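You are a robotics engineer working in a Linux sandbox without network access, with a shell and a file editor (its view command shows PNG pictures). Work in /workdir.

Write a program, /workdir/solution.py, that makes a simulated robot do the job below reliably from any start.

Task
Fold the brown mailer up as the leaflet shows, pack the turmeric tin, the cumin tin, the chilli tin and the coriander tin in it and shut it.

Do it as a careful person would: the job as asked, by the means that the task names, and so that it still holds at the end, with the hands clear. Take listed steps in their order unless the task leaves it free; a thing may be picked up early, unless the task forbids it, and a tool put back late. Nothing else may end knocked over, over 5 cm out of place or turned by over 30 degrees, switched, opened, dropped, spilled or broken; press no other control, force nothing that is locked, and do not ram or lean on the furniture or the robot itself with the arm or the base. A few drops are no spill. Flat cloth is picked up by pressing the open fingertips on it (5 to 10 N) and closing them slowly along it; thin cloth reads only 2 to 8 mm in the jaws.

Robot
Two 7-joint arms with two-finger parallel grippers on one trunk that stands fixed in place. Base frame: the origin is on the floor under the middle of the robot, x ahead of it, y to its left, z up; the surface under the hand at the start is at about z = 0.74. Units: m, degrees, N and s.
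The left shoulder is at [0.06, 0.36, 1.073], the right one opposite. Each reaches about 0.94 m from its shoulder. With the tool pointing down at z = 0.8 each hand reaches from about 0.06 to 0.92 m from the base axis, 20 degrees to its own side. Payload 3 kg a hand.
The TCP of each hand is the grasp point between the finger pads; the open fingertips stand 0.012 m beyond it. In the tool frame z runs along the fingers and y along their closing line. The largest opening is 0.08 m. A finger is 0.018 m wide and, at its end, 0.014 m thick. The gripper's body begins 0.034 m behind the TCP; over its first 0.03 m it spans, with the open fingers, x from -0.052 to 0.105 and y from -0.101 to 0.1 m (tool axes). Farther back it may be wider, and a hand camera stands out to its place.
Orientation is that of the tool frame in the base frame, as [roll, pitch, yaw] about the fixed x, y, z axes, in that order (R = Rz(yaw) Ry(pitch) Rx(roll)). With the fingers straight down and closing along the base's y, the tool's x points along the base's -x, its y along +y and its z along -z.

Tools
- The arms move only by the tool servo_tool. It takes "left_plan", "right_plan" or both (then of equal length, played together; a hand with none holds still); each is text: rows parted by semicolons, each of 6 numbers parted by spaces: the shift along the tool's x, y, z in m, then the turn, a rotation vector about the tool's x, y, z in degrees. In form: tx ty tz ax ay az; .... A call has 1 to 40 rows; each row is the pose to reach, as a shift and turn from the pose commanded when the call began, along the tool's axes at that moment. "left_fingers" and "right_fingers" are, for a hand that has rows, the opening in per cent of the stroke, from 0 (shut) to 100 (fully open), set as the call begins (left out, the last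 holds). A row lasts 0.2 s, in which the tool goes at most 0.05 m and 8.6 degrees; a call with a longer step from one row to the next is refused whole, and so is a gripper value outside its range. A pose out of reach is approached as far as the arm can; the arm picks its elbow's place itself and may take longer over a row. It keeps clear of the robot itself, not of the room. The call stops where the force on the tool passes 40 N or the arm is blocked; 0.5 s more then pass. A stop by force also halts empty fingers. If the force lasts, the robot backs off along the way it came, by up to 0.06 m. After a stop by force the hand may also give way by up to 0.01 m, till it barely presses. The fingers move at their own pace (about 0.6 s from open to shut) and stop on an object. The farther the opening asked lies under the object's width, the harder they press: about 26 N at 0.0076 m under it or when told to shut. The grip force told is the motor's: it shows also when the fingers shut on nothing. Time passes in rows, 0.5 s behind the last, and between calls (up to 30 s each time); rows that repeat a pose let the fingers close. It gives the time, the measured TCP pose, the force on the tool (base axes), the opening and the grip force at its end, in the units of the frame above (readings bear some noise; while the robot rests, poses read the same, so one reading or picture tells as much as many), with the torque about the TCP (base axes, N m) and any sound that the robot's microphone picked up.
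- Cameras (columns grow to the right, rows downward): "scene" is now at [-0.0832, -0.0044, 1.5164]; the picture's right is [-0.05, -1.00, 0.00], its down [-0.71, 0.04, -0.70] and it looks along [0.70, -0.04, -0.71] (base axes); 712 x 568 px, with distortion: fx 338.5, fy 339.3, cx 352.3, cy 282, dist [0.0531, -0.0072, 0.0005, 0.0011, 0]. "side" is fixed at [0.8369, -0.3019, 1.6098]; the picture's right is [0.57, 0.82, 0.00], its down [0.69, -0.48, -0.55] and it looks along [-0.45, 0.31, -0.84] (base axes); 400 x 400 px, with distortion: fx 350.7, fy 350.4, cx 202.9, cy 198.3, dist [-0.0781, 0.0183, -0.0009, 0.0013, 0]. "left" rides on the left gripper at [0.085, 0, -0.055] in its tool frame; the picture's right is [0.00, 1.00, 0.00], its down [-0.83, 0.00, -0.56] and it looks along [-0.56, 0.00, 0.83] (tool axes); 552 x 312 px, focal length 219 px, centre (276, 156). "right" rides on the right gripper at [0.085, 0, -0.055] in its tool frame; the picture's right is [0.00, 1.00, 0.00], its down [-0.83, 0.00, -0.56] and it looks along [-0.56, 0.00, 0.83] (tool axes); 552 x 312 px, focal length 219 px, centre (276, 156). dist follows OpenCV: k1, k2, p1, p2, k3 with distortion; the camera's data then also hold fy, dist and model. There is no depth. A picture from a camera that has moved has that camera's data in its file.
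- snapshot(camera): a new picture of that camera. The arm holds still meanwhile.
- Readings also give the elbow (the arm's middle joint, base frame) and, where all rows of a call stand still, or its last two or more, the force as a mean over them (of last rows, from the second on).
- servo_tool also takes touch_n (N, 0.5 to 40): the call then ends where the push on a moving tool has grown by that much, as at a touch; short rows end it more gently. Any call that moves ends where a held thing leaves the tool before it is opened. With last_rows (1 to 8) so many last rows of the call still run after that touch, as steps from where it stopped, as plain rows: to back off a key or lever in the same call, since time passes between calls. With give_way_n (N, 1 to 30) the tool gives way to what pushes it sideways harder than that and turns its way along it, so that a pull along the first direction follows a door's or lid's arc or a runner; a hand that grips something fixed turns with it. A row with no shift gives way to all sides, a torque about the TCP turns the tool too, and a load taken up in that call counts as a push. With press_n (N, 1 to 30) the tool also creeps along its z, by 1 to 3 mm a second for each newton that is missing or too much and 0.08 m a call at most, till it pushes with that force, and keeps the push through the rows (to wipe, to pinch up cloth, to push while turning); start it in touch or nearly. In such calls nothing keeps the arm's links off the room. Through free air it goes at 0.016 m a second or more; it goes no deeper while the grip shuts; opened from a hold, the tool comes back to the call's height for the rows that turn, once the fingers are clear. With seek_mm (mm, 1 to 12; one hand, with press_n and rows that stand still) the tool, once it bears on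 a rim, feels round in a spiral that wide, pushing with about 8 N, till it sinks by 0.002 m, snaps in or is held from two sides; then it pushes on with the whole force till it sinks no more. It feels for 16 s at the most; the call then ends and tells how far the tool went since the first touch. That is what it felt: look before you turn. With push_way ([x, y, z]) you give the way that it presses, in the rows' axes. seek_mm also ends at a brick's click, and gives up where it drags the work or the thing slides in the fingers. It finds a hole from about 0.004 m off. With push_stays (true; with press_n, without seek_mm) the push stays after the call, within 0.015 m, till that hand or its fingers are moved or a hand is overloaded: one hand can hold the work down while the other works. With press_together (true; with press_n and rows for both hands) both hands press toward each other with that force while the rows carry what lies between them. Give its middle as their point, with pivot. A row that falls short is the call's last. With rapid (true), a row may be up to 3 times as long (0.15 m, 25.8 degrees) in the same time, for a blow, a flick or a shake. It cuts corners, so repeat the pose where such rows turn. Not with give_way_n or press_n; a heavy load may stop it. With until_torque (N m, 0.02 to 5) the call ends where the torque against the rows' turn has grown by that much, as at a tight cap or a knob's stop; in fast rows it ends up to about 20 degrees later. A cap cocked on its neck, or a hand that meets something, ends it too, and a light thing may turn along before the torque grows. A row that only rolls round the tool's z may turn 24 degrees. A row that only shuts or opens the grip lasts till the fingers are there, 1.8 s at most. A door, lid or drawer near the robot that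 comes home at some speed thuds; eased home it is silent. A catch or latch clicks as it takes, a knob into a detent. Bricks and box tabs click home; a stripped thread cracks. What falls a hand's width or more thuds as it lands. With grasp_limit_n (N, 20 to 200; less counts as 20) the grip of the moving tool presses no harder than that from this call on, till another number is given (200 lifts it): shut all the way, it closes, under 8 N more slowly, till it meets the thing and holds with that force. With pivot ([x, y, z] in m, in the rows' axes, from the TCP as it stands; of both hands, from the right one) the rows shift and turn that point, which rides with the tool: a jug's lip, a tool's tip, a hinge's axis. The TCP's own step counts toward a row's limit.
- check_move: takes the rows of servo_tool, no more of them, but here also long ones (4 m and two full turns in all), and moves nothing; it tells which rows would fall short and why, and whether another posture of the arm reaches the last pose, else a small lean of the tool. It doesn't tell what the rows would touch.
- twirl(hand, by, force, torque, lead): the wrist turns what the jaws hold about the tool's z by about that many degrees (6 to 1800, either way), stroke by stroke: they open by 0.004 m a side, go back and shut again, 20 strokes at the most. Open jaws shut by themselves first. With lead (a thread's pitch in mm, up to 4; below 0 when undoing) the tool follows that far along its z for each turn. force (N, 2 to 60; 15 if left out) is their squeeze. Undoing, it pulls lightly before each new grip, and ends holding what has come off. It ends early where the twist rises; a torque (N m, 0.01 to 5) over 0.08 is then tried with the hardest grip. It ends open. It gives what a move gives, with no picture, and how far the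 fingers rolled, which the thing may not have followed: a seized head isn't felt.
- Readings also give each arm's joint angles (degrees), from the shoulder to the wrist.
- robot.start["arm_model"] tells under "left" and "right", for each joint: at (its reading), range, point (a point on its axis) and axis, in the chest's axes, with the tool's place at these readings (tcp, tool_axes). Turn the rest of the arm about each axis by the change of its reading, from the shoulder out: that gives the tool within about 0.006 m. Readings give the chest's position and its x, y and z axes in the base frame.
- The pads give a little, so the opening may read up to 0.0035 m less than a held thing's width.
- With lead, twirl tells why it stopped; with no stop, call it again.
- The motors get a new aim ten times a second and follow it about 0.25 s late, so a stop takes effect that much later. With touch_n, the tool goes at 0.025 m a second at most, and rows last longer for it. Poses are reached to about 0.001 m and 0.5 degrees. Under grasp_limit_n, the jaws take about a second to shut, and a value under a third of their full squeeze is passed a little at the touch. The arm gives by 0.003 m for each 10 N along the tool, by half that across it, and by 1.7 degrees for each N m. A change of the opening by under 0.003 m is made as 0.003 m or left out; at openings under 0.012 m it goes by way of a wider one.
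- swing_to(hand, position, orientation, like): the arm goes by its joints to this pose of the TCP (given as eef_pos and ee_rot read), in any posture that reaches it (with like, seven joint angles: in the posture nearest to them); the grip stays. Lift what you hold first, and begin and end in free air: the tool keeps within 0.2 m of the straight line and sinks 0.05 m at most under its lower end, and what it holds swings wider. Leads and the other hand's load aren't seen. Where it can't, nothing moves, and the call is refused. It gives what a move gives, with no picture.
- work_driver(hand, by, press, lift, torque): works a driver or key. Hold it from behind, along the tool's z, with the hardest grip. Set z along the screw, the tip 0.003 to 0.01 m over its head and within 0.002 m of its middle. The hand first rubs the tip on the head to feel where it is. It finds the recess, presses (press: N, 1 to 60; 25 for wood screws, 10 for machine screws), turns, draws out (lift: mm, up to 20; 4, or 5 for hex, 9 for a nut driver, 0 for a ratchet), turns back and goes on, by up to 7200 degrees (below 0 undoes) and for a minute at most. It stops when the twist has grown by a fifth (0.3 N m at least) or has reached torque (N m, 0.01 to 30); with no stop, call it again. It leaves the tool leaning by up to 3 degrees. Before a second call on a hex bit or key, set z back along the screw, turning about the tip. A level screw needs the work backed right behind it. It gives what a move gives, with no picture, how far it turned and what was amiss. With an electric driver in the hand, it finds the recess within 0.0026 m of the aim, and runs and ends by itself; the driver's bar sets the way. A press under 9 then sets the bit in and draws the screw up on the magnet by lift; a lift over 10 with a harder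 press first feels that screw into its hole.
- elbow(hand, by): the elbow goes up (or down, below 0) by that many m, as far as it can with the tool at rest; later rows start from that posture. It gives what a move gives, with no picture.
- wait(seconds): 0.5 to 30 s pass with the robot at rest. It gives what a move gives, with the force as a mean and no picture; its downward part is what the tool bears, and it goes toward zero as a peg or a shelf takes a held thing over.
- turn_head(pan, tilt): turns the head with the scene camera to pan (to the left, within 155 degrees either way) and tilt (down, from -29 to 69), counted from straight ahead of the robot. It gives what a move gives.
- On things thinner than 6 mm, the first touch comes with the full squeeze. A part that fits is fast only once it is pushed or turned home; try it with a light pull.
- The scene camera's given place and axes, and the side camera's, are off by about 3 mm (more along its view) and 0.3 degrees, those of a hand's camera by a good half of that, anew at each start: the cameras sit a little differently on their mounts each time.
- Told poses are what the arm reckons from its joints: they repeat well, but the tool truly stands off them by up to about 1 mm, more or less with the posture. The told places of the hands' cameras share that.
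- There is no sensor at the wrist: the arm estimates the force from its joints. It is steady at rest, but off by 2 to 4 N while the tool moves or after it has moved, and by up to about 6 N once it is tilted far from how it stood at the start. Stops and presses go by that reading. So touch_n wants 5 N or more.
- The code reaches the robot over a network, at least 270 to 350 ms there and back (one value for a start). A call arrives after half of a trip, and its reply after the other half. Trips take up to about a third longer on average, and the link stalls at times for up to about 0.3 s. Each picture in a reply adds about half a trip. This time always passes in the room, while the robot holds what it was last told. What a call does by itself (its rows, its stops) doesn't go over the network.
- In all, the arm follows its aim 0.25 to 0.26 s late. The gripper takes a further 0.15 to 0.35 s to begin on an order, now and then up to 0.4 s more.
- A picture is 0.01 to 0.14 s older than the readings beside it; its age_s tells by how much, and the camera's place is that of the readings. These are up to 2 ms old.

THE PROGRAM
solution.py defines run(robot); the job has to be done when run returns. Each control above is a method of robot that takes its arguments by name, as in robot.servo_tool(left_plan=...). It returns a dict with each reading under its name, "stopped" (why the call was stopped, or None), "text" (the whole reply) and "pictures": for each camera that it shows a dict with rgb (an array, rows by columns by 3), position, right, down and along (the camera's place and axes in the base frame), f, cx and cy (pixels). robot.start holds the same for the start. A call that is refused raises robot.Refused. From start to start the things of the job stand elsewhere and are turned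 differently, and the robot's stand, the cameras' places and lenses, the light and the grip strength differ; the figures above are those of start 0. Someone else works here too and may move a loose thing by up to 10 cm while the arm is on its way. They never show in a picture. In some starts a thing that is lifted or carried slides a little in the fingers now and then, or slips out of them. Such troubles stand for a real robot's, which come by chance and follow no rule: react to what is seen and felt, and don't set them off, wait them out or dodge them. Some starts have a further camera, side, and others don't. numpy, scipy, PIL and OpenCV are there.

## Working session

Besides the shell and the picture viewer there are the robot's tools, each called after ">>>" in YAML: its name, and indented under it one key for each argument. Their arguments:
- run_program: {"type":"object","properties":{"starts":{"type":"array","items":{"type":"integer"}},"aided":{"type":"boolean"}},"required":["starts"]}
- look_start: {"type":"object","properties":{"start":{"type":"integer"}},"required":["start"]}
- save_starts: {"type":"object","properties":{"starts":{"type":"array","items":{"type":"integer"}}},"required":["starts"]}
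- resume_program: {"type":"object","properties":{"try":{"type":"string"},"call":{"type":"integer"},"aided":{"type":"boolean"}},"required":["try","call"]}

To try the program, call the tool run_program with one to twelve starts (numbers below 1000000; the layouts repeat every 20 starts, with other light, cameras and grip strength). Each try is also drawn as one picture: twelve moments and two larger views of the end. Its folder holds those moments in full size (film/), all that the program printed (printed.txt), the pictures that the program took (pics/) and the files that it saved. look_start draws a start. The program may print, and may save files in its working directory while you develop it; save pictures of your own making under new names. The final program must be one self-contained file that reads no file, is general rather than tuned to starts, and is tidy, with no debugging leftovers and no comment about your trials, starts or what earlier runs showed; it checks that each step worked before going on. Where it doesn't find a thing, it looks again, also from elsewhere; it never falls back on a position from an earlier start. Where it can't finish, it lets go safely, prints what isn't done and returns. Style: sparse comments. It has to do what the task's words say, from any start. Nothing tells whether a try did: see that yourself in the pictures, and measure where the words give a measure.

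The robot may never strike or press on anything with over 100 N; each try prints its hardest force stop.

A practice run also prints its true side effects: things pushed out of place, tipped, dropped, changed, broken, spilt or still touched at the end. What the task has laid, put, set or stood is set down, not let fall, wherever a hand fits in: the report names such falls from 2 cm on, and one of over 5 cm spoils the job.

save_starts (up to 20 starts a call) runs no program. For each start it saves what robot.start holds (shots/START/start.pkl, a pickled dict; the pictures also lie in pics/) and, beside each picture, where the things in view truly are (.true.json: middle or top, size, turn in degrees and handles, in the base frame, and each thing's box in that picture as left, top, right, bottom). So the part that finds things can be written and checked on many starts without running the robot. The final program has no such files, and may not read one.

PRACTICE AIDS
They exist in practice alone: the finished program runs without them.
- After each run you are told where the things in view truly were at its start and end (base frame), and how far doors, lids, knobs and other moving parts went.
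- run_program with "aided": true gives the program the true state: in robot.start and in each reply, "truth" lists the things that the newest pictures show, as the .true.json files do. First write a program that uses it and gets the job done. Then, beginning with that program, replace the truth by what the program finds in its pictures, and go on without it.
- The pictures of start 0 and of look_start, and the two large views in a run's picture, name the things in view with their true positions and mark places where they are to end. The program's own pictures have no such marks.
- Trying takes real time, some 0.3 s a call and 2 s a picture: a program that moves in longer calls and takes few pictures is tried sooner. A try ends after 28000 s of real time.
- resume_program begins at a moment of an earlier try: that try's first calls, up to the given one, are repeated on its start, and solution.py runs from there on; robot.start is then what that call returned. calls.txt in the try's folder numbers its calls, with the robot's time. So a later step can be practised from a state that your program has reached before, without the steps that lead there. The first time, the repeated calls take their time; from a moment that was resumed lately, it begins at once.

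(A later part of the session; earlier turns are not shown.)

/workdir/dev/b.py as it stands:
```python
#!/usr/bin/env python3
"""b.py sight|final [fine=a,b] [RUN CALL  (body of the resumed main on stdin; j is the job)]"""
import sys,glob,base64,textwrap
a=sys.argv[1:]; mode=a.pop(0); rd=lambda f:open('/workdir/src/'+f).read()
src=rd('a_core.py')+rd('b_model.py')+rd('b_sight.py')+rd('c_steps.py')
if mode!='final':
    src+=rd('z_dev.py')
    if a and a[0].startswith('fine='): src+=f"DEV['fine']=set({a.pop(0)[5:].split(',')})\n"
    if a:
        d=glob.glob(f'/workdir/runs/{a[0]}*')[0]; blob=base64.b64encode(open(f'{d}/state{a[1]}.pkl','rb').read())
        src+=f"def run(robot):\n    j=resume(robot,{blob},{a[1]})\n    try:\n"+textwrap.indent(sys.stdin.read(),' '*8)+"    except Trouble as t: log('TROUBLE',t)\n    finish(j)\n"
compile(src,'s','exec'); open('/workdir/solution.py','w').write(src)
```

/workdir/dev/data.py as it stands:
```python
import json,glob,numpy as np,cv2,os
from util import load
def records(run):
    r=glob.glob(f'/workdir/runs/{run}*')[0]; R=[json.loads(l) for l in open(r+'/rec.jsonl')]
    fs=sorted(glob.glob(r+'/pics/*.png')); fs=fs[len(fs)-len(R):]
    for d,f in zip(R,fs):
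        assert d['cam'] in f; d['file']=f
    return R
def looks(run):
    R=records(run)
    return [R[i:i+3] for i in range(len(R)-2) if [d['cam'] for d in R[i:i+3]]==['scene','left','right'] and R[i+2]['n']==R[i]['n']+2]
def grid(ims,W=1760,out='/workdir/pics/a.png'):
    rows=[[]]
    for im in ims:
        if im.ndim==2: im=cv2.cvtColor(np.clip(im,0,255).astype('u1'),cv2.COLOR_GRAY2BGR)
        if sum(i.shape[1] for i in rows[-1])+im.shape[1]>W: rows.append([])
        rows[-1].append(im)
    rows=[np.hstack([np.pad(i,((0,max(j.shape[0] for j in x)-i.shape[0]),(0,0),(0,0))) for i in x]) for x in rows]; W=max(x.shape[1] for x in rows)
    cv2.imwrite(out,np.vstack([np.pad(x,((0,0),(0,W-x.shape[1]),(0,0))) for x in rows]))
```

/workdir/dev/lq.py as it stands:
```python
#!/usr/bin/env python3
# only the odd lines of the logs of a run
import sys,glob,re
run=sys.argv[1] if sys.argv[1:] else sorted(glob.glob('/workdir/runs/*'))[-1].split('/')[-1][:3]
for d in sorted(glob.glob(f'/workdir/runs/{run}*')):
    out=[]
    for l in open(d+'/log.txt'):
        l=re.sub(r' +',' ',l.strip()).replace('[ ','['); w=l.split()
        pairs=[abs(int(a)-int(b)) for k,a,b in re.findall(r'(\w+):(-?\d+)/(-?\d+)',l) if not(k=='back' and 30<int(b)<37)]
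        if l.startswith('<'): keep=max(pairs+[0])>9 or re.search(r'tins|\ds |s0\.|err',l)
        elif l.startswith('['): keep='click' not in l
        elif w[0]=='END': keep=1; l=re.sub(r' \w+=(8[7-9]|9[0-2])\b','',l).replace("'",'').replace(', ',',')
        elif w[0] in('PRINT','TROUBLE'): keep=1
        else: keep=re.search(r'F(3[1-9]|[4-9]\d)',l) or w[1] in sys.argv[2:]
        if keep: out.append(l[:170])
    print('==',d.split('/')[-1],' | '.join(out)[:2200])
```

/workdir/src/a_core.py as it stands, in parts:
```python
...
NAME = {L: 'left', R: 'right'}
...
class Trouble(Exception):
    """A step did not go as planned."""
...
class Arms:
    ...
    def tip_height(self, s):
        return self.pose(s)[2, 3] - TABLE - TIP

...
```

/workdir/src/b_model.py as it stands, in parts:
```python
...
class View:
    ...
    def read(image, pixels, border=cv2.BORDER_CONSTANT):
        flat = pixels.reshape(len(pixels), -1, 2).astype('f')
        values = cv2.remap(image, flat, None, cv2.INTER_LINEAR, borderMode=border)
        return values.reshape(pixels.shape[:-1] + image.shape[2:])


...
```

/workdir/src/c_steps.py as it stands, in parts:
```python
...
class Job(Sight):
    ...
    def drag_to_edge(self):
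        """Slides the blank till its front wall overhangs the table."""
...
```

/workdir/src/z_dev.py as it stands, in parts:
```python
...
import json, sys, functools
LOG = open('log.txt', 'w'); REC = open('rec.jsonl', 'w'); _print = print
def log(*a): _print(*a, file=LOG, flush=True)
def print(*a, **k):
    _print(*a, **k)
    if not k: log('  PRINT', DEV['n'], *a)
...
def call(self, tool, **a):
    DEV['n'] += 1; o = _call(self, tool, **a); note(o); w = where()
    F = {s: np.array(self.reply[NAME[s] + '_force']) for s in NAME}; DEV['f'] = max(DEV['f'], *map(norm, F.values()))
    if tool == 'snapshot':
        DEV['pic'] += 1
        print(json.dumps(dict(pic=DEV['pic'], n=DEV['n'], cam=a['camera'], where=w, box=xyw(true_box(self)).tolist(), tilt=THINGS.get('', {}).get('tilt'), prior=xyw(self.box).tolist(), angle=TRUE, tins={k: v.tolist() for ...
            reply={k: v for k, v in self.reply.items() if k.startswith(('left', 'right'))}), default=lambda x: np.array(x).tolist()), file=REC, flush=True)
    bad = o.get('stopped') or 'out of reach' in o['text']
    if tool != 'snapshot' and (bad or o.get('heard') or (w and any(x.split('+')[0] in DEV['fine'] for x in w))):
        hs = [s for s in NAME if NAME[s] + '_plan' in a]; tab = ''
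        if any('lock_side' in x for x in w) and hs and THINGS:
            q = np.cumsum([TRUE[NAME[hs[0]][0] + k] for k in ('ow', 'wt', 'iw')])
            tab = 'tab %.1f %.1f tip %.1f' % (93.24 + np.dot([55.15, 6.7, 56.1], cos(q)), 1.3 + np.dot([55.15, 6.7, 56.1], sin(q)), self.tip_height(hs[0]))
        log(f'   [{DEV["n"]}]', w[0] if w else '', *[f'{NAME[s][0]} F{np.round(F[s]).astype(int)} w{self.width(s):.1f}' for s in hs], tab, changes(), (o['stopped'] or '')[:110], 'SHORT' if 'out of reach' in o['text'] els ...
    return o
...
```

>>> run_program:
  starts: [1,6,8,12,17,18]
  aided: true

```text
start 1: the program ran to its end; ended at 1123 s after 527 calls; force stops 0; side effects: none; picture: runs/069_start1/film.png
truly, at the start (base frame, m): brown mailer middle [0.427, -0.111, 0.741], turned -103.0 degrees; turmeric tin middle [0.488, 0.155, 0.753], turned -29.0 degrees; brown mailer inside top [0.431, -0.112, 0.743], turned -103.0 degrees; cumin tin middle [0.599, 0.285, 0.753], turned -70.0 degrees; chilli tin middle [0.505, -0.33, 0.753], turned 70.0 degrees; coriander tin middle [0.74, -0.344, 0.753], turned -21.0 degrees; leaflet middle [0.784, -0.07, 0.887], turned -90.0 degrees; brown mailer right lid wing middle [0.563, -0.246, 0.741], turned to 0.0 degrees (shut 90.0, open 0.0); leaflet middle [0.931, 0.215, 0.885], turned 90.0 degrees; brown mailer right back ear middle [0.48, -0.24, 0.741], turned to 0.0 degrees (shut 90.0, open 0.0); brown mailer left lid wing middle [0.607, -0.047, 0.741], turned to 0.0 degrees (shut 90.0, open 0.0); brown mailer right inner wall middle [0.387, -0.289, 0.741], turned to 0.0 degrees (shut 90.0, open 0.0); brown mailer right wall top middle [0.393, -0.259, 0.741], turned to 0.0 degrees (shut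 90.0, open 0.0); brown mailer right outer wall middle [0.4, -0.229, 0.741], turned to -0.0 degrees (shut 90.0, open 0.0); brown mailer left back ear middle [0.53, -0.018, 0.741], turned to 0.0 degrees (shut 90.0, open 0.0); brown mailer left inner wall middle [0.467, 0.066, 0.741], turned to 0.0 degrees (shut 90.0, open 0.0)
truly, at the end (base frame, m): brown mailer middle [0.508, 0.002, 0.741], turned -92.0 degrees; turmeric tin middle [0.539, 0.031, 0.756], turned 3.0 degrees; brown mailer inside top [0.512, 0.002, 0.743], turned -92.0 degrees; cumin tin middle [0.488, 0.032, 0.756], turned -42.0 degrees; chilli tin middle [0.533, -0.029, 0.756], turned 28.0 degrees; coriander tin middle [0.488, -0.028, 0.756], turned -68.0 degrees; brown mailer left wall top middle [0.511, 0.092, 0.797], turned to 90.4 degrees (shut 90.0, open 0.0); brown mailer right wall top middle [0.506, -0.088, 0.796], turned to 90.6 degrees (shut 90.0, open 0.0); brown mailer left outer wall middle [0.511, 0.096, 0.769], turned to 89.5 degrees (shut 90.0, open 0.0); brown mailer right outer wall middle [0.505, -0.091, 0.769], turned to 89.5 degrees (shut 90.0, open 0.0); brown mailer left lid wing middle [0.51, 0.085, 0.776], turned to 88.8 degrees (shut 90.0, open 0.0); brown mailer left back ear middle [0.541, 0.091, 0.767], turned to 89.5 degrees (shut 90.0, open 0.0); brown mailer left inner wall middle [0.511, 0.088, 0.769], turned to 88.8 degrees (shut 90.0, open 0.0); brown mailer left front ear middle [0.48, 0.093, 0.768], turned to 89.5 degrees (shut 90.0, open 0.0); brown mailer right back ear middle [0.535, -0.089, 0.767], turned to 89.5 degrees (shut 90.0, open 0.0); brown mailer right inner wall middle [0.506, -0.084, 0.769], turned to 88.6 degrees (shut 90.0, open 0.0)
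truly, parts that move: brown mailer right lid wing turns from 90 (shut) to 0 (open) degrees: 0 at the start, 0 to 172 on the way, 103.2 at the end; brown mailer right back ear turns from 90 (shut) to 0 (open) degrees: 0 at the start, -1.2 to 126.4 on the way, 89.5 at the end; brown mailer left lid wing turns from 90 (shut) to 0 (open) degrees: 0 at the start, 0 to 161.6 on the way, 88.8 at the end; brown mailer right inner wall turns from 90 (shut) to 0 (open) degrees: 0 at the start, 0 to 109.2 on the way, 88.6 at the end; brown mailer right wall top turns from 90 (shut) to 0 (open) degrees: 0 at the start, 0 to 97.6 on the way, 90.6 at the end; brown mailer right outer wall turns from 90 (shut) to 0 (open) degrees: -0 at the start, -0 to 90.5 on the way, 89.5 at the end; brown mailer left back ear turns from 90 (shut) to 0 (open) degrees: 0 at the start, -3.7 to 127.9 on the way, 89.5 at the end; brown mailer left inner wall turns from 90 (shut) to 0 (open) degrees: 0 at the start, 0 to 104.8 on the way, 88.8 at the end

start 6: the program ran to its end; ended at 280 s after 146 calls; force stops 3, the hardest at 46 N; side effects: none; picture: runs/069_start6/film.png
truly, at the start (base frame, m): brown mailer middle [0.38, -0.076, 0.741], turned -113.0 degrees; turmeric tin middle [0.514, 0.264, 0.753], turned -75.0 degrees; brown mailer inside top [0.384, -0.078, 0.743], turned -113.0 degrees; cumin tin middle [0.578, 0.197, 0.753], turned -108.0 degrees; chilli tin middle [0.354, -0.324, 0.753], turned -56.0 degrees; coriander tin middle [0.632, -0.281, 0.753], turned -102.0 degrees; brown mailer right lid wing middle [0.491, -0.233, 0.741], turned to 0.0 degrees (shut 90.0, open 0.0); brown mailer right back ear middle [0.411, -0.212, 0.741], turned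 to 0.0 degrees (shut 90.0, open 0.0); brown mailer lid middle [0.53, -0.138, 0.741], turned to -0.0 degrees (shut 90.0, open 0.0); brown mailer right wall top middle [0.322, -0.217, 0.741], turned to 0.0 degrees (shut 90.0, open 0.0); brown mailer right outer wall middle [0.334, -0.188, 0.741], turned to -0.0 degrees (shut 90.0, open 0.0); brown mailer right inner wall middle [0.311, -0.245, 0.741], turned to 0.0 degrees (shut 90.0, open 0.0); brown mailer back wall middle [0.456, -0.108, 0.741], turned to -0.0 degrees (shut 90.0, open 0.0); brown mailer tuck flap middle [0.6, -0.168, 0.741], turned to -0.0 degrees (shut 90.0, open 0.0); brown mailer left inner wall middle [0.45, 0.092, 0.741], turned to 0.0 degrees (shut 90.0, open 0.0); brown mailer left wall top middle [0.439, 0.064, 0.741], turned to 0.0 degrees (shut 90.0, open 0.0)
truly, at the end (base frame, m): brown mailer middle [0.359, -0.02, 0.742], turned -105.0 degrees; turmeric tin middle [0.614, 0.37, 0.753], turned -60.0 degrees; brown mailer inside top [0.363, -0.021, 0.743], turned -105.0 degrees; cumin tin middle [0.615, 0.289, 0.753], turned -93.0 degrees; chilli tin middle [0.614, -0.362, 0.753], turned -71.0 degrees; coriander tin middle [0.632, -0.281, 0.753], turned -102.0 degrees; brown mailer right lid wing middle [0.49, -0.16, 0.742], turned to 0.0 degrees (shut 90.0, open 0.0); brown mailer left inner wall middle [0.406, 0.156, 0.742], turned to -0.0 degrees (shut 90.0, open 0.0); brown mailer right back ear middle [0.407, -0.15, 0.742], turned to 0.1 degrees (shut 90.0, open 0.0); brown mailer left wall top middle [0.398, 0.127, 0.742], turned to 0.1 degrees (shut 90.0, open 0.0); brown mailer tuck flap middle [0.589, -0.081, 0.741], turned to 0.0 degrees (shut 90.0, open 0.0); brown mailer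 left back ear middle [0.466, 0.069, 0.742], turned to 0.0 degrees (shut 90.0, open 0.0); brown mailer lid middle [0.515, -0.061, 0.741], turned to 0.0 degrees (shut 90.0, open 0.0); brown mailer left outer wall middle [0.39, 0.097, 0.742], turned to 0.0 degrees (shut 90.0, open 0.0); brown mailer right inner wall middle [0.312, -0.196, 0.742], turned to 0.0 degrees (shut 90.0, open 0.0); brown mailer right wall top middle [0.32, -0.166, 0.742], turned to 0.4 degrees (shut 90.0, open 0.0)
truly, parts that move: brown mailer right lid wing turns from 90 (shut) to 0 (open) degrees: 0 at the start, 0 to 0 on the way, 0 at the end; brown mailer right back ear turns from 90 (shut) to 0 (open) degrees: 0 at the start, 0 to 0.1 on the way, 0.1 at the end; brown mailer lid turns from 90 (shut) to 0 (open) degrees: -0 at the start, -0 to -0 on the way, 0 at the end; brown mailer right wall top turns from 90 (shut) to 0 (open) degrees: 0 at the start, 0 to 0.4 on the way, 0.4 at the end; brown mailer right outer wall turns from 90 (shut) to 0 (open) degrees: -0 at the start, -0 to -0 on the way, -0 at the end; brown mailer right inner wall turns from 90 (shut) to 0 (open) degrees: 0 at the start, 0 to 0 on the way, 0 at the end; brown mailer back wall turns from 90 (shut) to 0 (open) degrees: -0 at the start, -0 to -0 on the way, -0 at the end; brown mailer tuck flap turns from 90 (shut) to 0 (open) degrees: -0 at the start, -0 to -0 on the way, 0 at the end
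Starting again on the front wall: stopped in row 10 (right hand): the force on the tool passed its limit at 46 N (the readings are from after the stop); the commanded pose is now the measured one
Starting again on the front wall: stopped in row 4 (right hand): the force on the tool passed its limit at 46 N (the readings are from after the stop); the commanded pose is now the measured one
Starting again on the front wall: stopped in row 3 (right hand): the force on the tool passed its limit at 44 N (the readings are from after the stop); the commanded pose is now the measured one
Not done, with all that follows it: the front wall

start 8: the program ran to its end; ended at 1127 s after 539 calls; force stops 0; side effects: none; picture: runs/069_start8/film.png
truly, at the start (base frame, m): brown mailer middle [0.36, -0.059, 0.741], turned -74.0 degrees; turmeric tin middle [0.498, 0.28, 0.753], turned 157.0 degrees; brown mailer inside top [0.363, -0.058, 0.743], turned -74.0 degrees; cumin tin middle [0.472, 0.191, 0.753], turned 104.0 degrees; chilli tin middle [0.506, -0.215, 0.753], turned -12.0 degrees; coriander tin middle [0.645, -0.335, 0.753], turned -128.0 degrees; brown mailer left lid wing middle [0.488, 0.083, 0.741], turned to 0.0 degrees (shut 90.0, open 0.0); brown mailer left back ear middle [0.406, 0.072, 0.741], turned to 0.0 degrees (shut 90.0, open 0.0); brown mailer tuck flap middle [0.589, 0.005, 0.741], turned to -0.0 degrees (shut 90.0, open 0.0); brown mailer right inner wall middle [0.409, -0.235, 0.741], turned to 0.0 degrees (shut 90.0, open 0.0); leaflet middle [0.735, -0.014, 0.887], turned -89.0 degrees; brown mailer lid middle [0.515, -0.016, 0.741], turned to -0.0 degrees (shut 90.0, open 0.0); brown mailer left inner wall middle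 [0.311, 0.116, 0.741], turned to 0.0 degrees (shut 90.0, open 0.0); brown mailer right wall top middle [0.401, -0.205, 0.741], turned to 0.0 degrees (shut 90.0, open 0.0); brown mailer left wall top middle [0.319, 0.087, 0.741], turned to 0.0 degrees (shut 90.0, open 0.0); brown mailer right back ear middle [0.467, -0.147, 0.741], turned to 0.0 degrees (shut 90.0, open 0.0)
truly, at the end (base frame, m): brown mailer middle [0.491, 0.002, 0.741], turned -92.0 degrees; turmeric tin middle [0.518, 0.033, 0.756], turned -171.0 degrees; brown mailer inside top [0.495, 0.002, 0.743], turned -92.0 degrees; cumin tin middle [0.472, 0.033, 0.756], turned 132.0 degrees; chilli tin middle [0.515, -0.029, 0.756], turned -36.0 degrees; coriander tin middle [0.471, -0.027, 0.756], turned -146.0 degrees; brown mailer left wall top middle [0.494, 0.092, 0.797], turned to 90.4 degrees (shut 90.0, open 0.0); brown mailer right wall top middle [0.487, -0.088, 0.797], turned to 89.5 degrees (shut 90.0, open 0.0); brown mailer left outer wall middle [0.495, 0.096, 0.769], turned to 89.5 degrees (shut 90.0, open 0.0); brown mailer left back ear middle [0.524, 0.091, 0.767], turned to 89.5 degrees (shut 90.0, open 0.0); brown mailer left lid wing middle [0.494, 0.085, 0.776], turned to 88.8 degrees (shut 90.0, open 0.0); brown mailer left inner wall middle [0.494, 0.089, 0.769], turned to 88.9 degrees (shut 90.0, open 0.0); brown mailer right outer wall middle [0.487, -0.091, 0.769], turned to 89.5 degrees (shut 90.0, open 0.0); brown mailer right back ear middle [0.517, -0.089, 0.767], turned to 89.5 degrees (shut 90.0, open 0.0); brown mailer left front ear middle [0.464, 0.094, 0.768], turned to 89.5 degrees (shut 90.0, open 0.0); brown mailer right inner wall middle [0.487, -0.084, 0.77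], turned to 89.8 degrees (shut 90.0, open 0.0)
truly, parts that move: brown mailer left lid wing turns from 90 (shut) to 0 (open) degrees: 0 at the start, 0 to 159 on the way, 88.8 at the end; brown mailer left back ear turns from 90 (shut) to 0 (open) degrees: 0 at the start, -3.7 to 125.4 on the way, 89.5 at the end; brown mailer tuck flap turns from 90 (shut) to 0 (open) degrees: -0 at the start, -1.6 to 109.9 on the way, 90 at the end; brown mailer right inner wall turns from 90 (shut) to 0 (open) degrees: 0 at the start, 0 to 111.1 on the way, 89.8 at the end; brown mailer lid turns from 90 (shut) to 0 (open) degrees: -0 at the start, -0.3 to 89.6 on the way, 89.6 at the end; brown mailer left inner wall turns from 90 (shut) to 0 (open) degrees: 0 at the start, 0 to 105 on the way, 88.9 at the end; brown mailer right wall top turns from 90 (shut) to 0 (open) degrees: 0 at the start, 0 to 96.9 on the way, 89.5 at the end; brown mailer left wall top turns from 90 (shut) to 0 (open) degrees: 0 at the start, -0.1 to 98.8 on the way, 90.4 at the end
Starting again on packing the tins: stopped in row 8 (right hand): the arm was blocked (forearm on something outside); the commanded pose is now the measured one

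start 12: the program ran to its end; ended at 1106 s after 594 calls; force stops 0; side effects: none; picture: runs/069_start12/film.png
truly, at the start (base frame, m): brown mailer middle [0.498, -0.035, 0.741], turned -61.0 degrees; turmeric tin middle [0.598, 0.22, 0.753], turned -164.0 degrees; brown mailer inside top [0.501, -0.033, 0.743], turned -61.0 degrees; cumin tin middle [0.841, 0.101, 0.753], turned 56.0 degrees; chilli tin middle [0.662, -0.299, 0.753], turned 16.0 degrees; coriander tin middle [0.601, -0.416, 0.753], turned -143.0 degrees; brown mailer right inner wall middle [0.587, -0.193, 0.741], turned to 0.0 degrees (shut 90.0, open 0.0); brown mailer right wall top middle [0.572, -0.167, 0.741], turned to 0.0 degrees (shut 90.0, open 0.0); brown mailer left lid wing middle [0.589, 0.134, 0.741], turned to 0.0 degrees (shut 90.0, open 0.0); brown mailer right front ear middle [0.484, -0.173, 0.741], turned to -0.0 degrees (shut 90.0, open 0.0); brown mailer right outer wall middle [0.557, -0.14, 0.741], turned to -0.0 degrees (shut 90.0, open 0.0); brown mailer left back ear middle [0.511, 0.104, 0.741], turned to 0.0 degrees (shut 90.0, open 0.0); leaflet middle [0.821, -0.172, 0.887], turned -91.0 degrees; brown mailer right back ear middle [0.623, -0.094, 0.741], turned to 0.0 degrees (shut 90.0, open 0.0); brown mailer lid middle [0.638, 0.045, 0.741], turned to -0.0 degrees (shut 90.0, open 0.0); brown mailer tuck flap middle [0.704, 0.082, 0.741], turned to -0.0 degrees (shut 90.0, open 0.0)
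truly, at the end (base frame, m): brown mailer middle [0.501, 0.0, 0.741], turned -90.0 degrees; turmeric tin middle [0.525, 0.029, 0.756], turned -126.0 degrees; brown mailer inside top [0.505, 0.0, 0.743], turned -90.0 degrees; cumin tin middle [0.532, 0.315, 0.76], turned -29.0 degrees; chilli tin middle [0.482, 0.03, 0.756], turned 1.0 degrees; coriander tin middle [0.526, -0.029, 0.756], turned -168.0 degrees; brown mailer left lid wing middle [0.553, 0.102, 0.85], turned to 0.5 degrees (shut 90.0, open 0.0); brown mailer right lid wing middle [0.554, -0.102, 0.85], turned to 0.0 degrees (shut 90.0, open 0.0); brown mailer right wall top middle [0.501, -0.09, 0.797], turned to 90.0 degrees (shut 90.0, open 0.0); brown mailer left wall top middle [0.501, 0.09, 0.796], turned to 90.7 degrees (shut 90.0, open 0.0); brown mailer right outer wall middle [0.501, -0.094, 0.769], turned to 89.5 degrees (shut 90.0, open 0.0); brown mailer left outer wall middle [0.501, 0.093, 0.769], turned to 89.5 degrees (shut 90.0, open 0.0); brown mailer right back ear middle [0.532, -0.09, 0.768], turned to 89.5 degrees (shut 90.0, open 0.0); brown mailer left back ear middle [0.531, 0.09, 0.768], turned to 89.5 degrees (shut 90.0, open 0.0); brown mailer right inner wall middle [0.501, -0.086, 0.77], turned to 89.3 degrees (shut 90.0, open 0.0); brown mailer left inner wall middle [0.501, 0.086, 0.769], turned to 88.6 degrees (shut 90.0, open 0.0)
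truly, parts that move: brown mailer right inner wall turns from 90 (shut) to 0 (open) degrees: 0 at the start, 0 to 110.7 on the way, 89.3 at the end; brown mailer right wall top turns from 90 (shut) to 0 (open) degrees: 0 at the start, 0 to 95.1 on the way, 90 at the end; brown mailer left lid wing turns from 90 (shut) to 0 (open) degrees: 0 at the start, 0 to 0.8 on the way, 0.5 at the end; brown mailer right front ear turns from 90 (shut) to 0 (open) degrees: -0 at the start, -15 to 159.4 on the way, 89.5 at the end; brown mailer right outer wall turns from 90 (shut) to 0 (open) degrees: -0 at the start, -0 to 90.5 on the way, 89.5 at the end; brown mailer left back ear turns from 90 (shut) to 0 (open) degrees: 0 at the start, -3.7 to 126.3 on the way, 89.5 at the end; brown mailer right back ear turns from 90 (shut) to 0 (open) degrees: 0 at the start, -1.2 to 124.9 on the way, 89.5 at the end; brown mailer lid turns from 90 (shut) to 0 (open) degrees: -0 at the start, -0.4 to 15 on the way, 3.5 at the end
Not done, with all that follows it: packing the tins

start 17: the program ran to its end; ended at 1194 s after 570 calls; force stops 0; side effects: none; picture: runs/069_start17/film.png
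truly, at the start (base frame, m): brown mailer middle [0.524, 0.019, 0.741], turned -108.0 degrees; turmeric tin middle [0.673, 0.254, 0.753], turned 128.0 degrees; brown mailer inside top [0.528, 0.017, 0.743], turned -108.0 degrees; cumin tin middle [0.575, 0.276, 0.753], turned -94.0 degrees; chilli tin middle [0.643, -0.388, 0.753], turned 46.0 degrees; coriander tin middle [0.73, -0.247, 0.753], turned 169.0 degrees; brown mailer left inner wall middle [0.58, 0.192, 0.741], turned to 0.0 degrees (shut 90.0, open 0.0); brown mailer left wall top middle [0.571, 0.163, 0.741], turned to 0.0 degrees (shut 90.0, open 0.0); brown mailer left outer wall middle [0.561, 0.134, 0.741], turned to -0.0 degrees (shut 90.0, open 0.0); brown mailer left back ear middle [0.635, 0.102, 0.741], turned to 0.0 degrees (shut 90.0, open 0.0); brown mailer left front ear middle [0.483, 0.151, 0.741], turned to -0.0 degrees (shut 90.0, open 0.0); brown mailer left lid wing middle [0.71, 0.066, 0.741], turned to 0.0 degrees (shut 90.0, open 0.0); brown mailer right back ear middle [0.566, -0.114, 0.741], turned to 0.0 degrees (shut 90.0, open 0.0); brown mailer right inner wall middle [0.469, -0.155, 0.741], turned to 0.0 degrees (shut 90.0, open 0.0); brown mailer right wall top middle [0.478, -0.126, 0.741], turned to 0.0 degrees (shut 90.0, open 0.0); brown mailer back wall middle [0.602, -0.006, 0.741], turned to -0.0 degrees (shut 90.0, open 0.0)
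truly, at the end (base frame, m): brown mailer middle [0.508, -0.002, 0.741], turned -92.0 degrees; turmeric tin middle [0.534, 0.025, 0.756], turned 168.0 degrees; brown mailer inside top [0.512, -0.002, 0.743], turned -92.0 degrees; cumin tin middle [0.489, 0.029, 0.756], turned -52.0 degrees; chilli tin middle [0.531, -0.033, 0.756], turned 9.0 degrees; coriander tin middle [0.49, -0.032, 0.756], turned 138.0 degrees; brown mailer right wall top middle [0.505, -0.093, 0.797], turned to 90.0 degrees (shut 90.0, open 0.0); brown mailer left wall top middle [0.511, 0.088, 0.797], turned to 90.3 degrees (shut 90.0, open 0.0); brown mailer right outer wall middle [0.504, -0.096, 0.769], turned to 89.5 degrees (shut 90.0, open 0.0); brown mailer left outer wall middle [0.511, 0.091, 0.769], turned to 89.5 degrees (shut 90.0, open 0.0); brown mailer right back ear middle [0.534, -0.093, 0.767], turned to 89.5 degrees (shut 90.0, open 0.0); brown mailer right inner wall middle [0.505, -0.089, 0.77], turned to 89.3 degrees (shut 90.0, open 0.0); brown mailer left back ear middle [0.541, 0.087, 0.767], turned to 89.5 degrees (shut 90.0, open 0.0); brown mailer left inner wall middle [0.511, 0.084, 0.769], turned to 88.9 degrees (shut 90.0, open 0.0); brown mailer left front ear middle [0.48, 0.089, 0.768], turned to 89.5 degrees (shut 90.0, open 0.0); brown mailer left lid wing middle [0.511, 0.08, 0.775], turned to 88.8 degrees (shut 90.0, open 0.0)
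truly, parts that move: brown mailer left inner wall turns from 90 (shut) to 0 (open) degrees: 0 at the start, 0 to 109.8 on the way, 88.9 at the end; brown mailer left wall top turns from 90 (shut) to 0 (open) degrees: 0 at the start, -0.1 to 98.9 on the way, 90.3 at the end; brown mailer left outer wall turns from 90 (shut) to 0 (open) degrees: -0 at the start, -0.1 to 90.5 on the way, 89.5 at the end; brown mailer left back ear turns from 90 (shut) to 0 (open) degrees: 0 at the start, -3.9 to 125.6 on the way, 89.5 at the end; brown mailer left front ear turns from 90 (shut) to 0 (open) degrees: -0 at the start, -18.4 to 159.7 on the way, 89.5 at the end; brown mailer left lid wing turns from 90 (shut) to 0 (open) degrees: 0 at the start, 0 to 161.2 on the way, 88.8 at the end; brown mailer right back ear turns from 90 (shut) to 0 (open) degrees: 0 at the start, -1.2 to 126 on the way, 89.5 at the end; brown mailer right inner wall turns from 90 (shut) to 0 (open) degrees: 0 at the start, 0 to 108.8 on the way, 89.3 at the end

start 18: the program ran to its end; ended at 1069 s after 511 calls; force stops 0; side effects: none; picture: runs/069_start18/film.png
truly, at the start (base frame, m): brown mailer middle [0.39, 0.014, 0.741], turned -75.0 degrees; turmeric tin middle [0.429, 0.283, 0.753], turned 12.0 degrees; brown mailer inside top [0.394, 0.015, 0.743], turned -75.0 degrees; cumin tin middle [0.633, 0.307, 0.753], turned -92.0 degrees; chilli tin middle [0.594, -0.28, 0.753], turned -126.0 degrees; coriander tin middle [0.793, -0.223, 0.753], turned 109.0 degrees; brown mailer left lid wing middle [0.521, 0.154, 0.741], turned to 0.0 degrees (shut 90.0, open 0.0); brown mailer right inner wall middle [0.437, -0.162, 0.741], turned to 0.0 degrees (shut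 90.0, open 0.0); brown mailer right back ear middle [0.497, -0.076, 0.741], turned to 0.0 degrees (shut 90.0, open 0.0); brown mailer right lid wing middle [0.573, -0.043, 0.741], turned to 0.0 degrees (shut 90.0, open 0.0); brown mailer right wall top middle [0.429, -0.133, 0.741], turned to 0.0 degrees (shut 90.0, open 0.0); leaflet middle [0.778, 0.041, 0.887], turned -88.0 degrees; brown mailer tuck flap middle [0.62, 0.074, 0.741], turned to -0.0 degrees (shut 90.0, open 0.0); brown mailer left back ear middle [0.439, 0.144, 0.741], turned to 0.0 degrees (shut 90.0, open 0.0); brown mailer right outer wall middle [0.421, -0.103, 0.741], turned to -0.0 degrees (shut 90.0, open 0.0); brown mailer lid middle [0.546, 0.055, 0.741], turned to -0.0 degrees (shut 90.0, open 0.0)
truly, at the end (base frame, m): brown mailer middle [0.506, 0.005, 0.741], turned -92.0 degrees; turmeric tin middle [0.532, 0.033, 0.756], turned 77.0 degrees; brown mailer inside top [0.51, 0.004, 0.743], turned -92.0 degrees; cumin tin middle [0.487, 0.035, 0.756], turned -79.0 degrees; chilli tin middle [0.531, -0.027, 0.756], turned -149.0 degrees; coriander tin middle [0.486, -0.025, 0.756], turned 47.0 degrees; brown mailer left wall top middle [0.51, 0.095, 0.796], turned to 90.5 degrees (shut 90.0, open 0.0); brown mailer right wall top middle [0.503, -0.086, 0.796], turned to 91.0 degrees (shut 90.0, open 0.0); brown mailer left outer wall middle [0.51, 0.098, 0.769], turned to 89.5 degrees (shut 90.0, open 0.0); brown mailer left back ear middle [0.539, 0.094, 0.767], turned to 89.5 degrees (shut 90.0, open 0.0); brown mailer left lid wing middle [0.509, 0.087, 0.775], turned to 88.8 degrees (shut 90.0, open 0.0); brown mailer left inner wall middle [0.509, 0.091, 0.769], turned to 88.7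 degrees (shut 90.0, open 0.0); brown mailer left front ear middle [0.479, 0.096, 0.768], turned to 89.5 degrees (shut 90.0, open 0.0); brown mailer right outer wall middle [0.503, -0.089, 0.769], turned to 89.5 degrees (shut 90.0, open 0.0); brown mailer right back ear middle [0.533, -0.087, 0.767], turned to 89.5 degrees (shut 90.0, open 0.0); brown mailer right inner wall middle [0.503, -0.082, 0.769], turned to 88.3 degrees (shut 90.0, open 0.0)
truly, parts that move: brown mailer left lid wing turns from 90 (shut) to 0 (open) degrees: 0 at the start, 0 to 160 on the way, 88.8 at the end; brown mailer right inner wall turns from 90 (shut) to 0 (open) degrees: 0 at the start, 0 to 112.1 on the way, 88.3 at the end; brown mailer right back ear turns from 90 (shut) to 0 (open) degrees: 0 at the start, -1.2 to 124.5 on the way, 89.5 at the end; brown mailer right lid wing turns from 90 (shut) to 0 (open) degrees: 0 at the start, -0.3 to 172 on the way, 103.2 at the end; brown mailer right wall top turns from 90 (shut) to 0 (open) degrees: 0 at the start, 0 to 92.6 on the way, 91 at the end; brown mailer tuck flap turns from 90 (shut) to 0 (open) degrees: -0 at the start, -1.6 to 111.1 on the way, 89.7 at the end; brown mailer left back ear turns from 90 (shut) to 0 (open) degrees: 0 at the start, -3.9 to 125.6 on the way, 89.5 at the end; brown mailer right outer wall turns from 90 (shut) to 0 (open) degrees: -0 at the start, -0 to 90.5 on the way, 89.5 at the end
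```

```bash
cd /workdir; dev/lq.py
```

```text
== 069_start1 [345] lock_side+17 l F[-1 -2 3] w21.8 tab 67.4 3.3 tip 23.5 liw=62 stopped in row 1 (left hand): the held thing left the tool; the commanded pose is now the measured one | <379 err[-1.6 0.3 -0. ] > | END [508. 2. -1.8] rlw=103 {tur: [30,30,16],cum: [-21,29,16],chi: [26,-30,16],cor: [-19,-31,16]}
== 069_start12 <22 tins 4 {'cum': 3} > | <25 tins 4 {'cum': 3} > | [33] grab+16 l F[-1 -1 0] w6.0 stopped in row 13 (left hand): the held thing left the tool; the commanded pose is now the measured one | [47] park+11 l F[-1 0 0] w0.0 stopped in row 4 (left hand): the held thing left the tool; the commanded pose is now the measured one | <52 tins 3 {} > | <56 tins 3 {} > | <60 tins 3 {} > | <64 tins 3 {} > | <82 tins 3 {'cor': 4} > | <86 tins 3 {'cor': 4} > | <90 tins 3 {'cor': 4} > | <94 tins 3 {'cor': 4} > | <113 tins 3 {'cor': 4} > | <117 tins 3 {'cor': 4} > | <121 tins 3 {'cor': 4} > | <125 tins 3 {'cor': 4} > | <355 err[1.6 -0.7 0. ] > | <411 tins 3 {'cor': 4} > | <415 tins 3 {'cor': 4} > | <419 tins 3 {'cor': 4} > | <423 tins 3 {'cor': 4} > | <452 tins 3 {'cor': 4} > | <456 tins 3 {'cor': 4} > | <460 tins 3 {'cor': 4} > | <464 tins 3 {'cor': 4} > | <491 tins 3 {'cor': 4} > | <495 tins 3 {'cor': 4} > | <499 tins 3 {'cor': 4} > | <503 tins 3 {'cor': 4} > | <532 tins 3 {'cor': 3} > | <536 tins 3 {} > | <540 tins 3 {} > | <544 tins 3 {} > | <550 tins 3 {'cor': 3} > | <554 tins 3 {} > | <558 tins 3 {} > | <562 tins 3 {} > | <568 tins 3 {'cor': 3} > | <572 tins 3 {} > | <576 tins 3 {} > | <580 tins 3 {} > | TROUBLE packing the tins | END [501. 0. 0.] lid=4 tuck=1 llw=0 rlw=0 {tur: [24,29,16],cum: [31,315,20],chi: [-19,30,16],cor: [25,-29,16]} | PRINT 586 Not done, with all that follows it: packing the tins
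== 069_start17 [82] park+11 l F[-1 0 0] w11.9 stopped in row 11 (left hand): the held thing left the tool; the commanded pose is now the measured one | <339 err[-0.2 -1.8 0.3] > | <380 tins 3 {} > | <412 tins 3 {} > | <442 tins 3 {} > | <475 tins 3 {} > | [496] pack+15 r F[-1 0 2] w38.6 stopped in row 13 (right hand): the force on the tool changed by as much as was asked; the commanded pose now | END [507.7 -2.3 -2.1] rlw=103 {tur: [25,28,16],cum: [-20,31,16],chi: [24,-30,16],cor: [-17,-30,16]}
== 069_start18 <308 err[0.2 -2.6 0. ] > | <489 tuck:58/56 rlw:84/103 > | END [506.3 4.7 -2.1] rlw=103 {tur: [25,29,16],cum: [-20,30,16],chi: [26,-31,16],cor: [-19,-30,16]}
== 069_start6 [83] drag_to_edge+24 l F[-1 1 2] w0.0 r F[-2 -1 2] w9.8 stopped in row 10 (right hand): the force on the tool passed its limit at 46 N (the readings are from after th | PRINT 83 Starting again on the front wall: stopped in row 10 (right hand): the force on the tool passed its limit at 46 N (the readings are from after the stop); the comm | [102] drag_to_edge+24 l F[0 1 3] w0.0 r F[-2 0 1] w0.0 stopped in row 4 (right hand): the force on the tool passed its limit at 46 N (the readings are from after the | PRINT 102 Starting again on the front wall: stopped in row 4 (right hand): the force on the tool passed its limit at 46 N (the readings are from after the stop); the comm | [122] drag_to_edge+24 l F[0 0 1] w0.0 r F[1 0 2] w9.8 stopped in row 3 (right hand): the force on the tool passed its limit at 44 N (the readings are from after the | PRINT 122 Starting again on the front wall: stopped in row 3 (right hand): the force on the tool passed its limit at 44 N (the readings are from after the stop); the comm | TROUBLE the front wall | END [358.9 -19.5 -15. ] front=0 back=-0 lid=0 tuck=0 lfe=0 lbe=0 low=0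 lwt=0 liw=-0 llw=0 rfe=0 rbe=0 row=-0 rwt=0 riw=0 rlw=0 {tur: [146,442,13],cum: [167,364,13],chi: [ | PRINT 137 Not done, with all that follows it: the front wall
== 069_start8 [436] pack+23 r F[0 -1 1] w0.0 stopped in row 8 (right hand): the arm was blocked (forearm on something outside); the commanded pose is now t | PRINT 436 Starting again on packing the tins: stopped in row 8 (right hand): the arm was blocked (forearm on something outside); the commanded pose is now the measured on | [441] withdraw+6 r F[0 -1 0] w20.0 stopped in row 6 (right hand): the arm was blocked (forearm on something outside); the commanded pose is now t | [442] withdraw+7 r F[1 -1 1] w20.0 stopped in row 2 (right hand): the arm was blocked; the commanded pose is now the measured one | <518 tuck:58/56 rlw:84/104 > | END [491. 2.3 -2.4] rlw=103 {tur: [26,32,16],cum: [-20,30,16],chi: [25,-30,16],cor: [-19,-30,16]}
```

View /workdir/runs/069_start1/film.png

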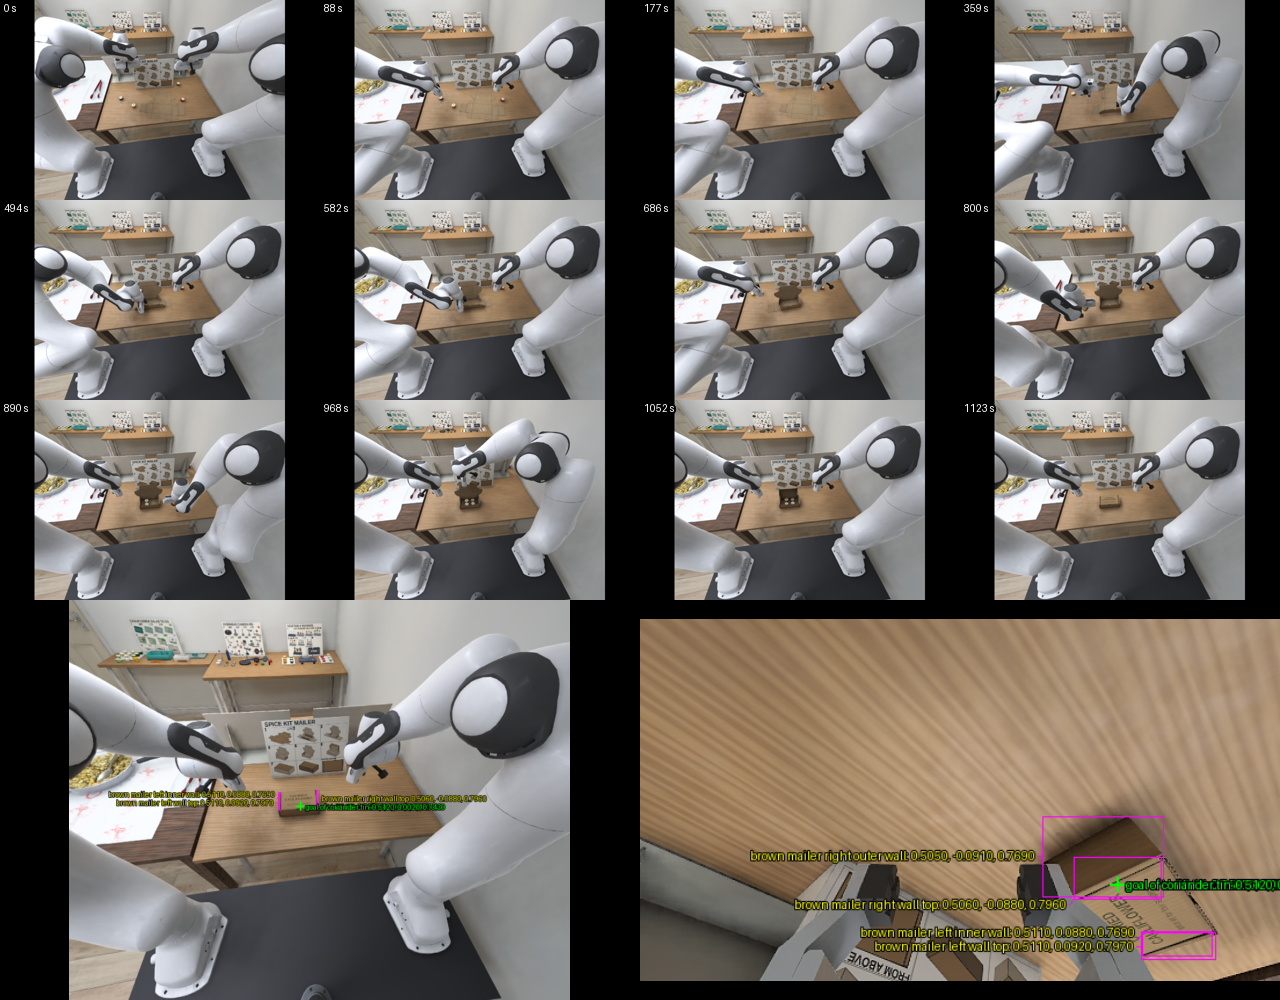

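```bash
cd /workdir; cp solution.py dev/sol069.py; head -30 runs/069_start6/log.txt | cut -c1-200; sed -n 76,86p runs/069_start6/calls.txt | cut -c1-250; ls runs/069_start6; head -12 runs/069_start12/log.txt | cut -c1-200
```

```text
5 survey t39   
26 park cumin t92   
43 park turmeric t119   
59 park chilli t149   
   [83] drag_to_edge+24 l F[-1  1  2] w0.0 r F[-2 -1  2] w9.8   stopped in row 10 (right hand): the force on the tool passed its limit at 46 N (the readings are from after th  
75 drag_to_edge t164  off[-24.5  27.8   4.2] 
75 raise_front t164  off[-24.5  27.8   4.2] 
  PRINT 83 Starting again on the front wall: stopped in row 10 (right hand): the force on the tool passed its limit at 46 N (the readings are from after the stop); the commanded pose is now the measur
83 withdraw t185  off[-24.7  27.6   4.8] 
<94  moved[-24.9  27.4   4.8]   >
   [102] drag_to_edge+24 l F[0 1 3] w0.0 r F[-2  0  1] w0.0   stopped in row 4 (right hand): the force on the tool passed its limit at 46 N (the readings are from after the  
94 drag_to_edge t199  off[-7.9  9.7  1.7] 
94 raise_front t199  off[-7.9  9.7  1.7] 
  PRINT 102 Starting again on the front wall: stopped in row 4 (right hand): the force on the tool passed its limit at 46 N (the readings are from after the stop); the commanded pose is now the measur
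102 withdraw t223  off[-8.3  9.9  1.4] 
<114  moved[-8.8 10.3  1.5]   >
   [122] drag_to_edge+24 l F[0 0 1] w0.0 r F[1 0 2] w9.8   stopped in row 3 (right hand): the force on the tool passed its limit at 44 N (the readings are from after the  
114 drag_to_edge t236  off[-4.8  6.   0.9] 
114 raise_front t236  off[-4.8  6.   0.9] 
  PRINT 122 Starting again on the front wall: stopped in row 3 (right hand): the force on the tool passed its limit at 44 N (the readings are from after the stop); the commanded pose is now the measur
122 withdraw t261  off[-3.6  5.6  1.5] 
TROUBLE the front wall
END [358.9 -19.5 -15. ] front=0 back=-0 lid=0 tuck=0 lfe=0 lbe=0 low=0 lwt=0 liw=-0 llw=0 rfe=0 rbe=0 row=-0 rwt=0 riw=0 rlw=0 {'tur': [146, 442, 13], 'cum': [167, 364, 13], 'chi': [335, -265, 13], 'c
  PRINT 137 Not done, with all that follows it: the front wall
137 withdraw t280   
76 154.2 s servo_tool
77 154.5 s snapshot
78 155.1 s snapshot
79 155.6 s snapshot
80 157.6 s servo_tool
81 159.0 s servo_tool
82 161.2 s servo_tool
83 163.8 s servo_tool
84 165.9 s servo_tool
85 170.7 s servo_tool
86 173.1 s servo_tool
calls.txt
film
film.png
log.txt
pics
printed.txt
rec.jsonl
solution.py
state102.pkl
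state114.pkl
state122.pkl
state137.pkl
state26.pkl
state43.pkl
state5.pkl
state59.pkl
state75.pkl
state83.pkl
state94.pkl
4 survey t38   
<22 tins 4 {'cum': 3} >
<25 tins 4 {'cum': 3} >
   [33] grab+16 l F[-1 -1  0] w6.0   stopped in row 13 (left hand): the held thing left the tool; the commanded pose is now the measured one  
25 park cumin t84   
   [47] park+11 l F[-1  0  0] w0.0   stopped in row 4 (left hand): the held thing left the tool; the commanded pose is now the measured one  
39 park cumin t106   
<52 tins 3 {} >
<56 tins 3 {} >
<60 tins 3 {} >
<64 tins 3 {} >
66 park coriander t155   
```

```bash
cd /workdir && python3 - <<'E'
p='src/z_dev.py'; s=open(p).read()
s=s.replace("REC = open('rec.jsonl', 'w');","REC = open('rec.jsonl', 'w'); JOI = open('joints.jsonl', 'w');")
s=s.replace("    bad = o.get('stopped')","    else: print(json.dumps(dict(n=DEV['n'], where=w, wall=getattr(self, 'wall', -530), **{k: v for k, v in self.reply.items() if k.startswith(('left', 'right'))}), default=lambda x: np.array(x).tolist()), file=JOI, flush=True)\n    bad = o.get('stopped')")
open(p,'w').write(s)
E
python3 dev/b.py sight 069_start6 75 <<'E'
mv=j.move
def move(ways,speed=150,*a,**k):
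    if speed!=35:
        r=mv(ways,speed,*a,**k); log(speed,[(j.reply[NAME[s]+'_force'],round(j.tip_height(s),1)) for s in NAME]); return r
    rows={s:j.rows(s,w,35,40) for s,w in ways.items()}
    for i in range(0,min(map(len,rows.values())),2):
        mv({s:rows[s][i:i+2] for s in NAME},36); log(i,[(j.reply[NAME[s]+'_force'],round(j.tip_height(s),1)) for s in NAME],j.reply['right_joint angles'],THINGS['']['centre'])
    raise Trouble('end')
j.move=move
j.drag_to_edge()
E
cd dev; python3 - <<'E'
from data import *
ims=[]
for run,ns in(('069_start6',(77,79)),('069_start12',(50,51,55,59))):
    for d in records(run):
        if d['n'] in ns:
            im=cv2.imread(d['file']); ims.append(cv2.resize(im[190:400,170:520],None,fx=1.5,fy=1.5) if d['cam']=='scene' else im)
grid(ims)
E
```

```text
(no output)
```

>>> resume_program:
  try: "069_start6"
  call: 75
  aided: true

```text
start 6: the program crashed; ended at 150 s after 0 calls; force stops 0; side effects: none; picture: runs/070_start6/film.png
truly, at the start (base frame, m): brown mailer middle [0.38, -0.076, 0.741], turned -113.0 degrees; turmeric tin middle [0.514, 0.264, 0.753], turned -75.0 degrees; brown mailer inside top [0.384, -0.078, 0.743], turned -113.0 degrees; cumin tin middle [0.578, 0.197, 0.753], turned -108.0 degrees; chilli tin middle [0.354, -0.324, 0.753], turned -56.0 degrees; coriander tin middle [0.632, -0.281, 0.753], turned -102.0 degrees; brown mailer right lid wing middle [0.491, -0.233, 0.741], turned to 0.0 degrees (shut 90.0, open 0.0); brown mailer right back ear middle [0.411, -0.212, 0.741], turned to 0.0 degrees (shut 90.0, open 0.0); brown mailer lid middle [0.53, -0.138, 0.741], turned to -0.0 degrees (shut 90.0, open 0.0); brown mailer right wall top middle [0.322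, -0.217, 0.741], turned to 0.0 degrees (shut 90.0, open 0.0); brown mailer right outer wall middle [0.334, -0.188, 0.741], turned to -0.0 degrees (shut 90.0, open 0.0); brown mailer right inner wall middle [0.311, -0.245, 0.741], turned to 0.0 degrees (shut 90.0, open 0.0); brown mailer back wall middle [0.456, -0.108, 0.741], turned to -0.0 degrees (shut 90.0, open 0.0); brown mailer tuck flap middle [0.6, -0.168, 0.741], turned to -0.0 degrees (shut 90.0, open 0.0); brown mailer left inner wall middle [0.45, 0.092, 0.741], turned to 0.0 degrees (shut 90.0, open 0.0); brown mailer left wall top middle [0.439, 0.064, 0.741], turned to 0.0 degrees (shut 90.0, open 0.0)
truly, at the end (base frame, m): brown mailer middle [0.38, -0.076, 0.741], turned -113.0 degrees; turmeric tin middle [0.614, 0.37, 0.753], turned -60.0 degrees; brown mailer inside top [0.384, -0.078, 0.743], turned -113.0 degrees; cumin tin middle [0.615, 0.289, 0.753], turned -93.0 degrees; chilli tin middle [0.614, -0.362, 0.753], turned -71.0 degrees; coriander tin middle [0.632, -0.281, 0.753], turned -102.0 degrees; brown mailer right lid wing middle [0.491, -0.233, 0.741], turned to 0.0 degrees (shut 90.0, open 0.0); brown mailer right back ear middle [0.411, -0.212, 0.741], turned to 0.0 degrees (shut 90.0, open 0.0); brown mailer tuck flap middle [0.6, -0.168, 0.741], turned to -0.0 degrees (shut 90.0, open 0.0); brown mailer lid middle [0.53, -0.138, 0.741], turned to -0.0 degrees (shut 90.0, open 0.0); brown mailer back wall middle [0.456, -0.108, 0.741], turned to -0.0 degrees (shut 90.0, open 0.0); brown mailer left inner wall middle [0.45, 0.092, 0.741], turned to 0.0 degrees (shut 90.0, open 0.0); brown mailer right outer wall middle [0.334, -0.188, 0.741], turned to -0.0 degrees (shut 90.0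, open 0.0); brown mailer right wall top middle [0.322, -0.217, 0.741], turned to 0.0 degrees (shut 90.0, open 0.0); brown mailer right inner wall middle [0.311, -0.245, 0.741], turned to 0.0 degrees (shut 90.0, open 0.0); brown mailer left wall top middle [0.439, 0.064, 0.741], turned to 0.0 degrees (shut 90.0, open 0.0)
truly, parts that move: brown mailer right lid wing turns from 90 (shut) to 0 (open) degrees: 0 at the start, 0 to 0 on the way, 0 at the end; brown mailer right back ear turns from 90 (shut) to 0 (open) degrees: 0 at the start, 0 to 0 on the way, 0 at the end; brown mailer lid turns from 90 (shut) to 0 (open) degrees: -0 at the start, -0 to -0 on the way, -0 at the end; brown mailer right wall top turns from 90 (shut) to 0 (open) degrees: 0 at the start, 0 to 0 on the way, 0 at the end; brown mailer right outer wall turns from 90 (shut) to 0 (open) degrees: -0 at the start, -0 to -0 on the way, -0 at the end; brown mailer right inner wall turns from 90 (shut) to 0 (open) degrees: 0 at the start, 0 to 0 on the way, 0 at the end; brown mailer back wall turns from 90 (shut) to 0 (open) degrees: -0 at the start, -0 to -0 on the way, -0 at the end; brown mailer tuck flap turns from 90 (shut) to 0 (open) degrees: -0 at the start, -0 to -0 on the way, -0 at the end
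Traceback (most recent call last):
  File "solution.py", line 1413, in run
    j.drag_to_edge()
    ~~~~~~~~~~~~~~^^
  File "solution.py", line 1361, in inner
    n0 = DEV['n']; pickle.dump((state(self), TRUE, TRUE_TINS), open(f'state{n0}.pkl', 'wb')); DEV['f'] = 0
                   ~~~~~~~~~~~^^^^^^^^^^^^^^^^^^^^^^^^^^^^^^^^^^^^^^^^^^^^^^^^^^^^^^^^^^^^^^
AttributeError: Can't get local object 'run.<locals>.move'
```

```bash
cd /workdir && cat $(ls -d runs/*/ | tail -1)/log.txt | cut -c1-250
```

```text
(no output)
```

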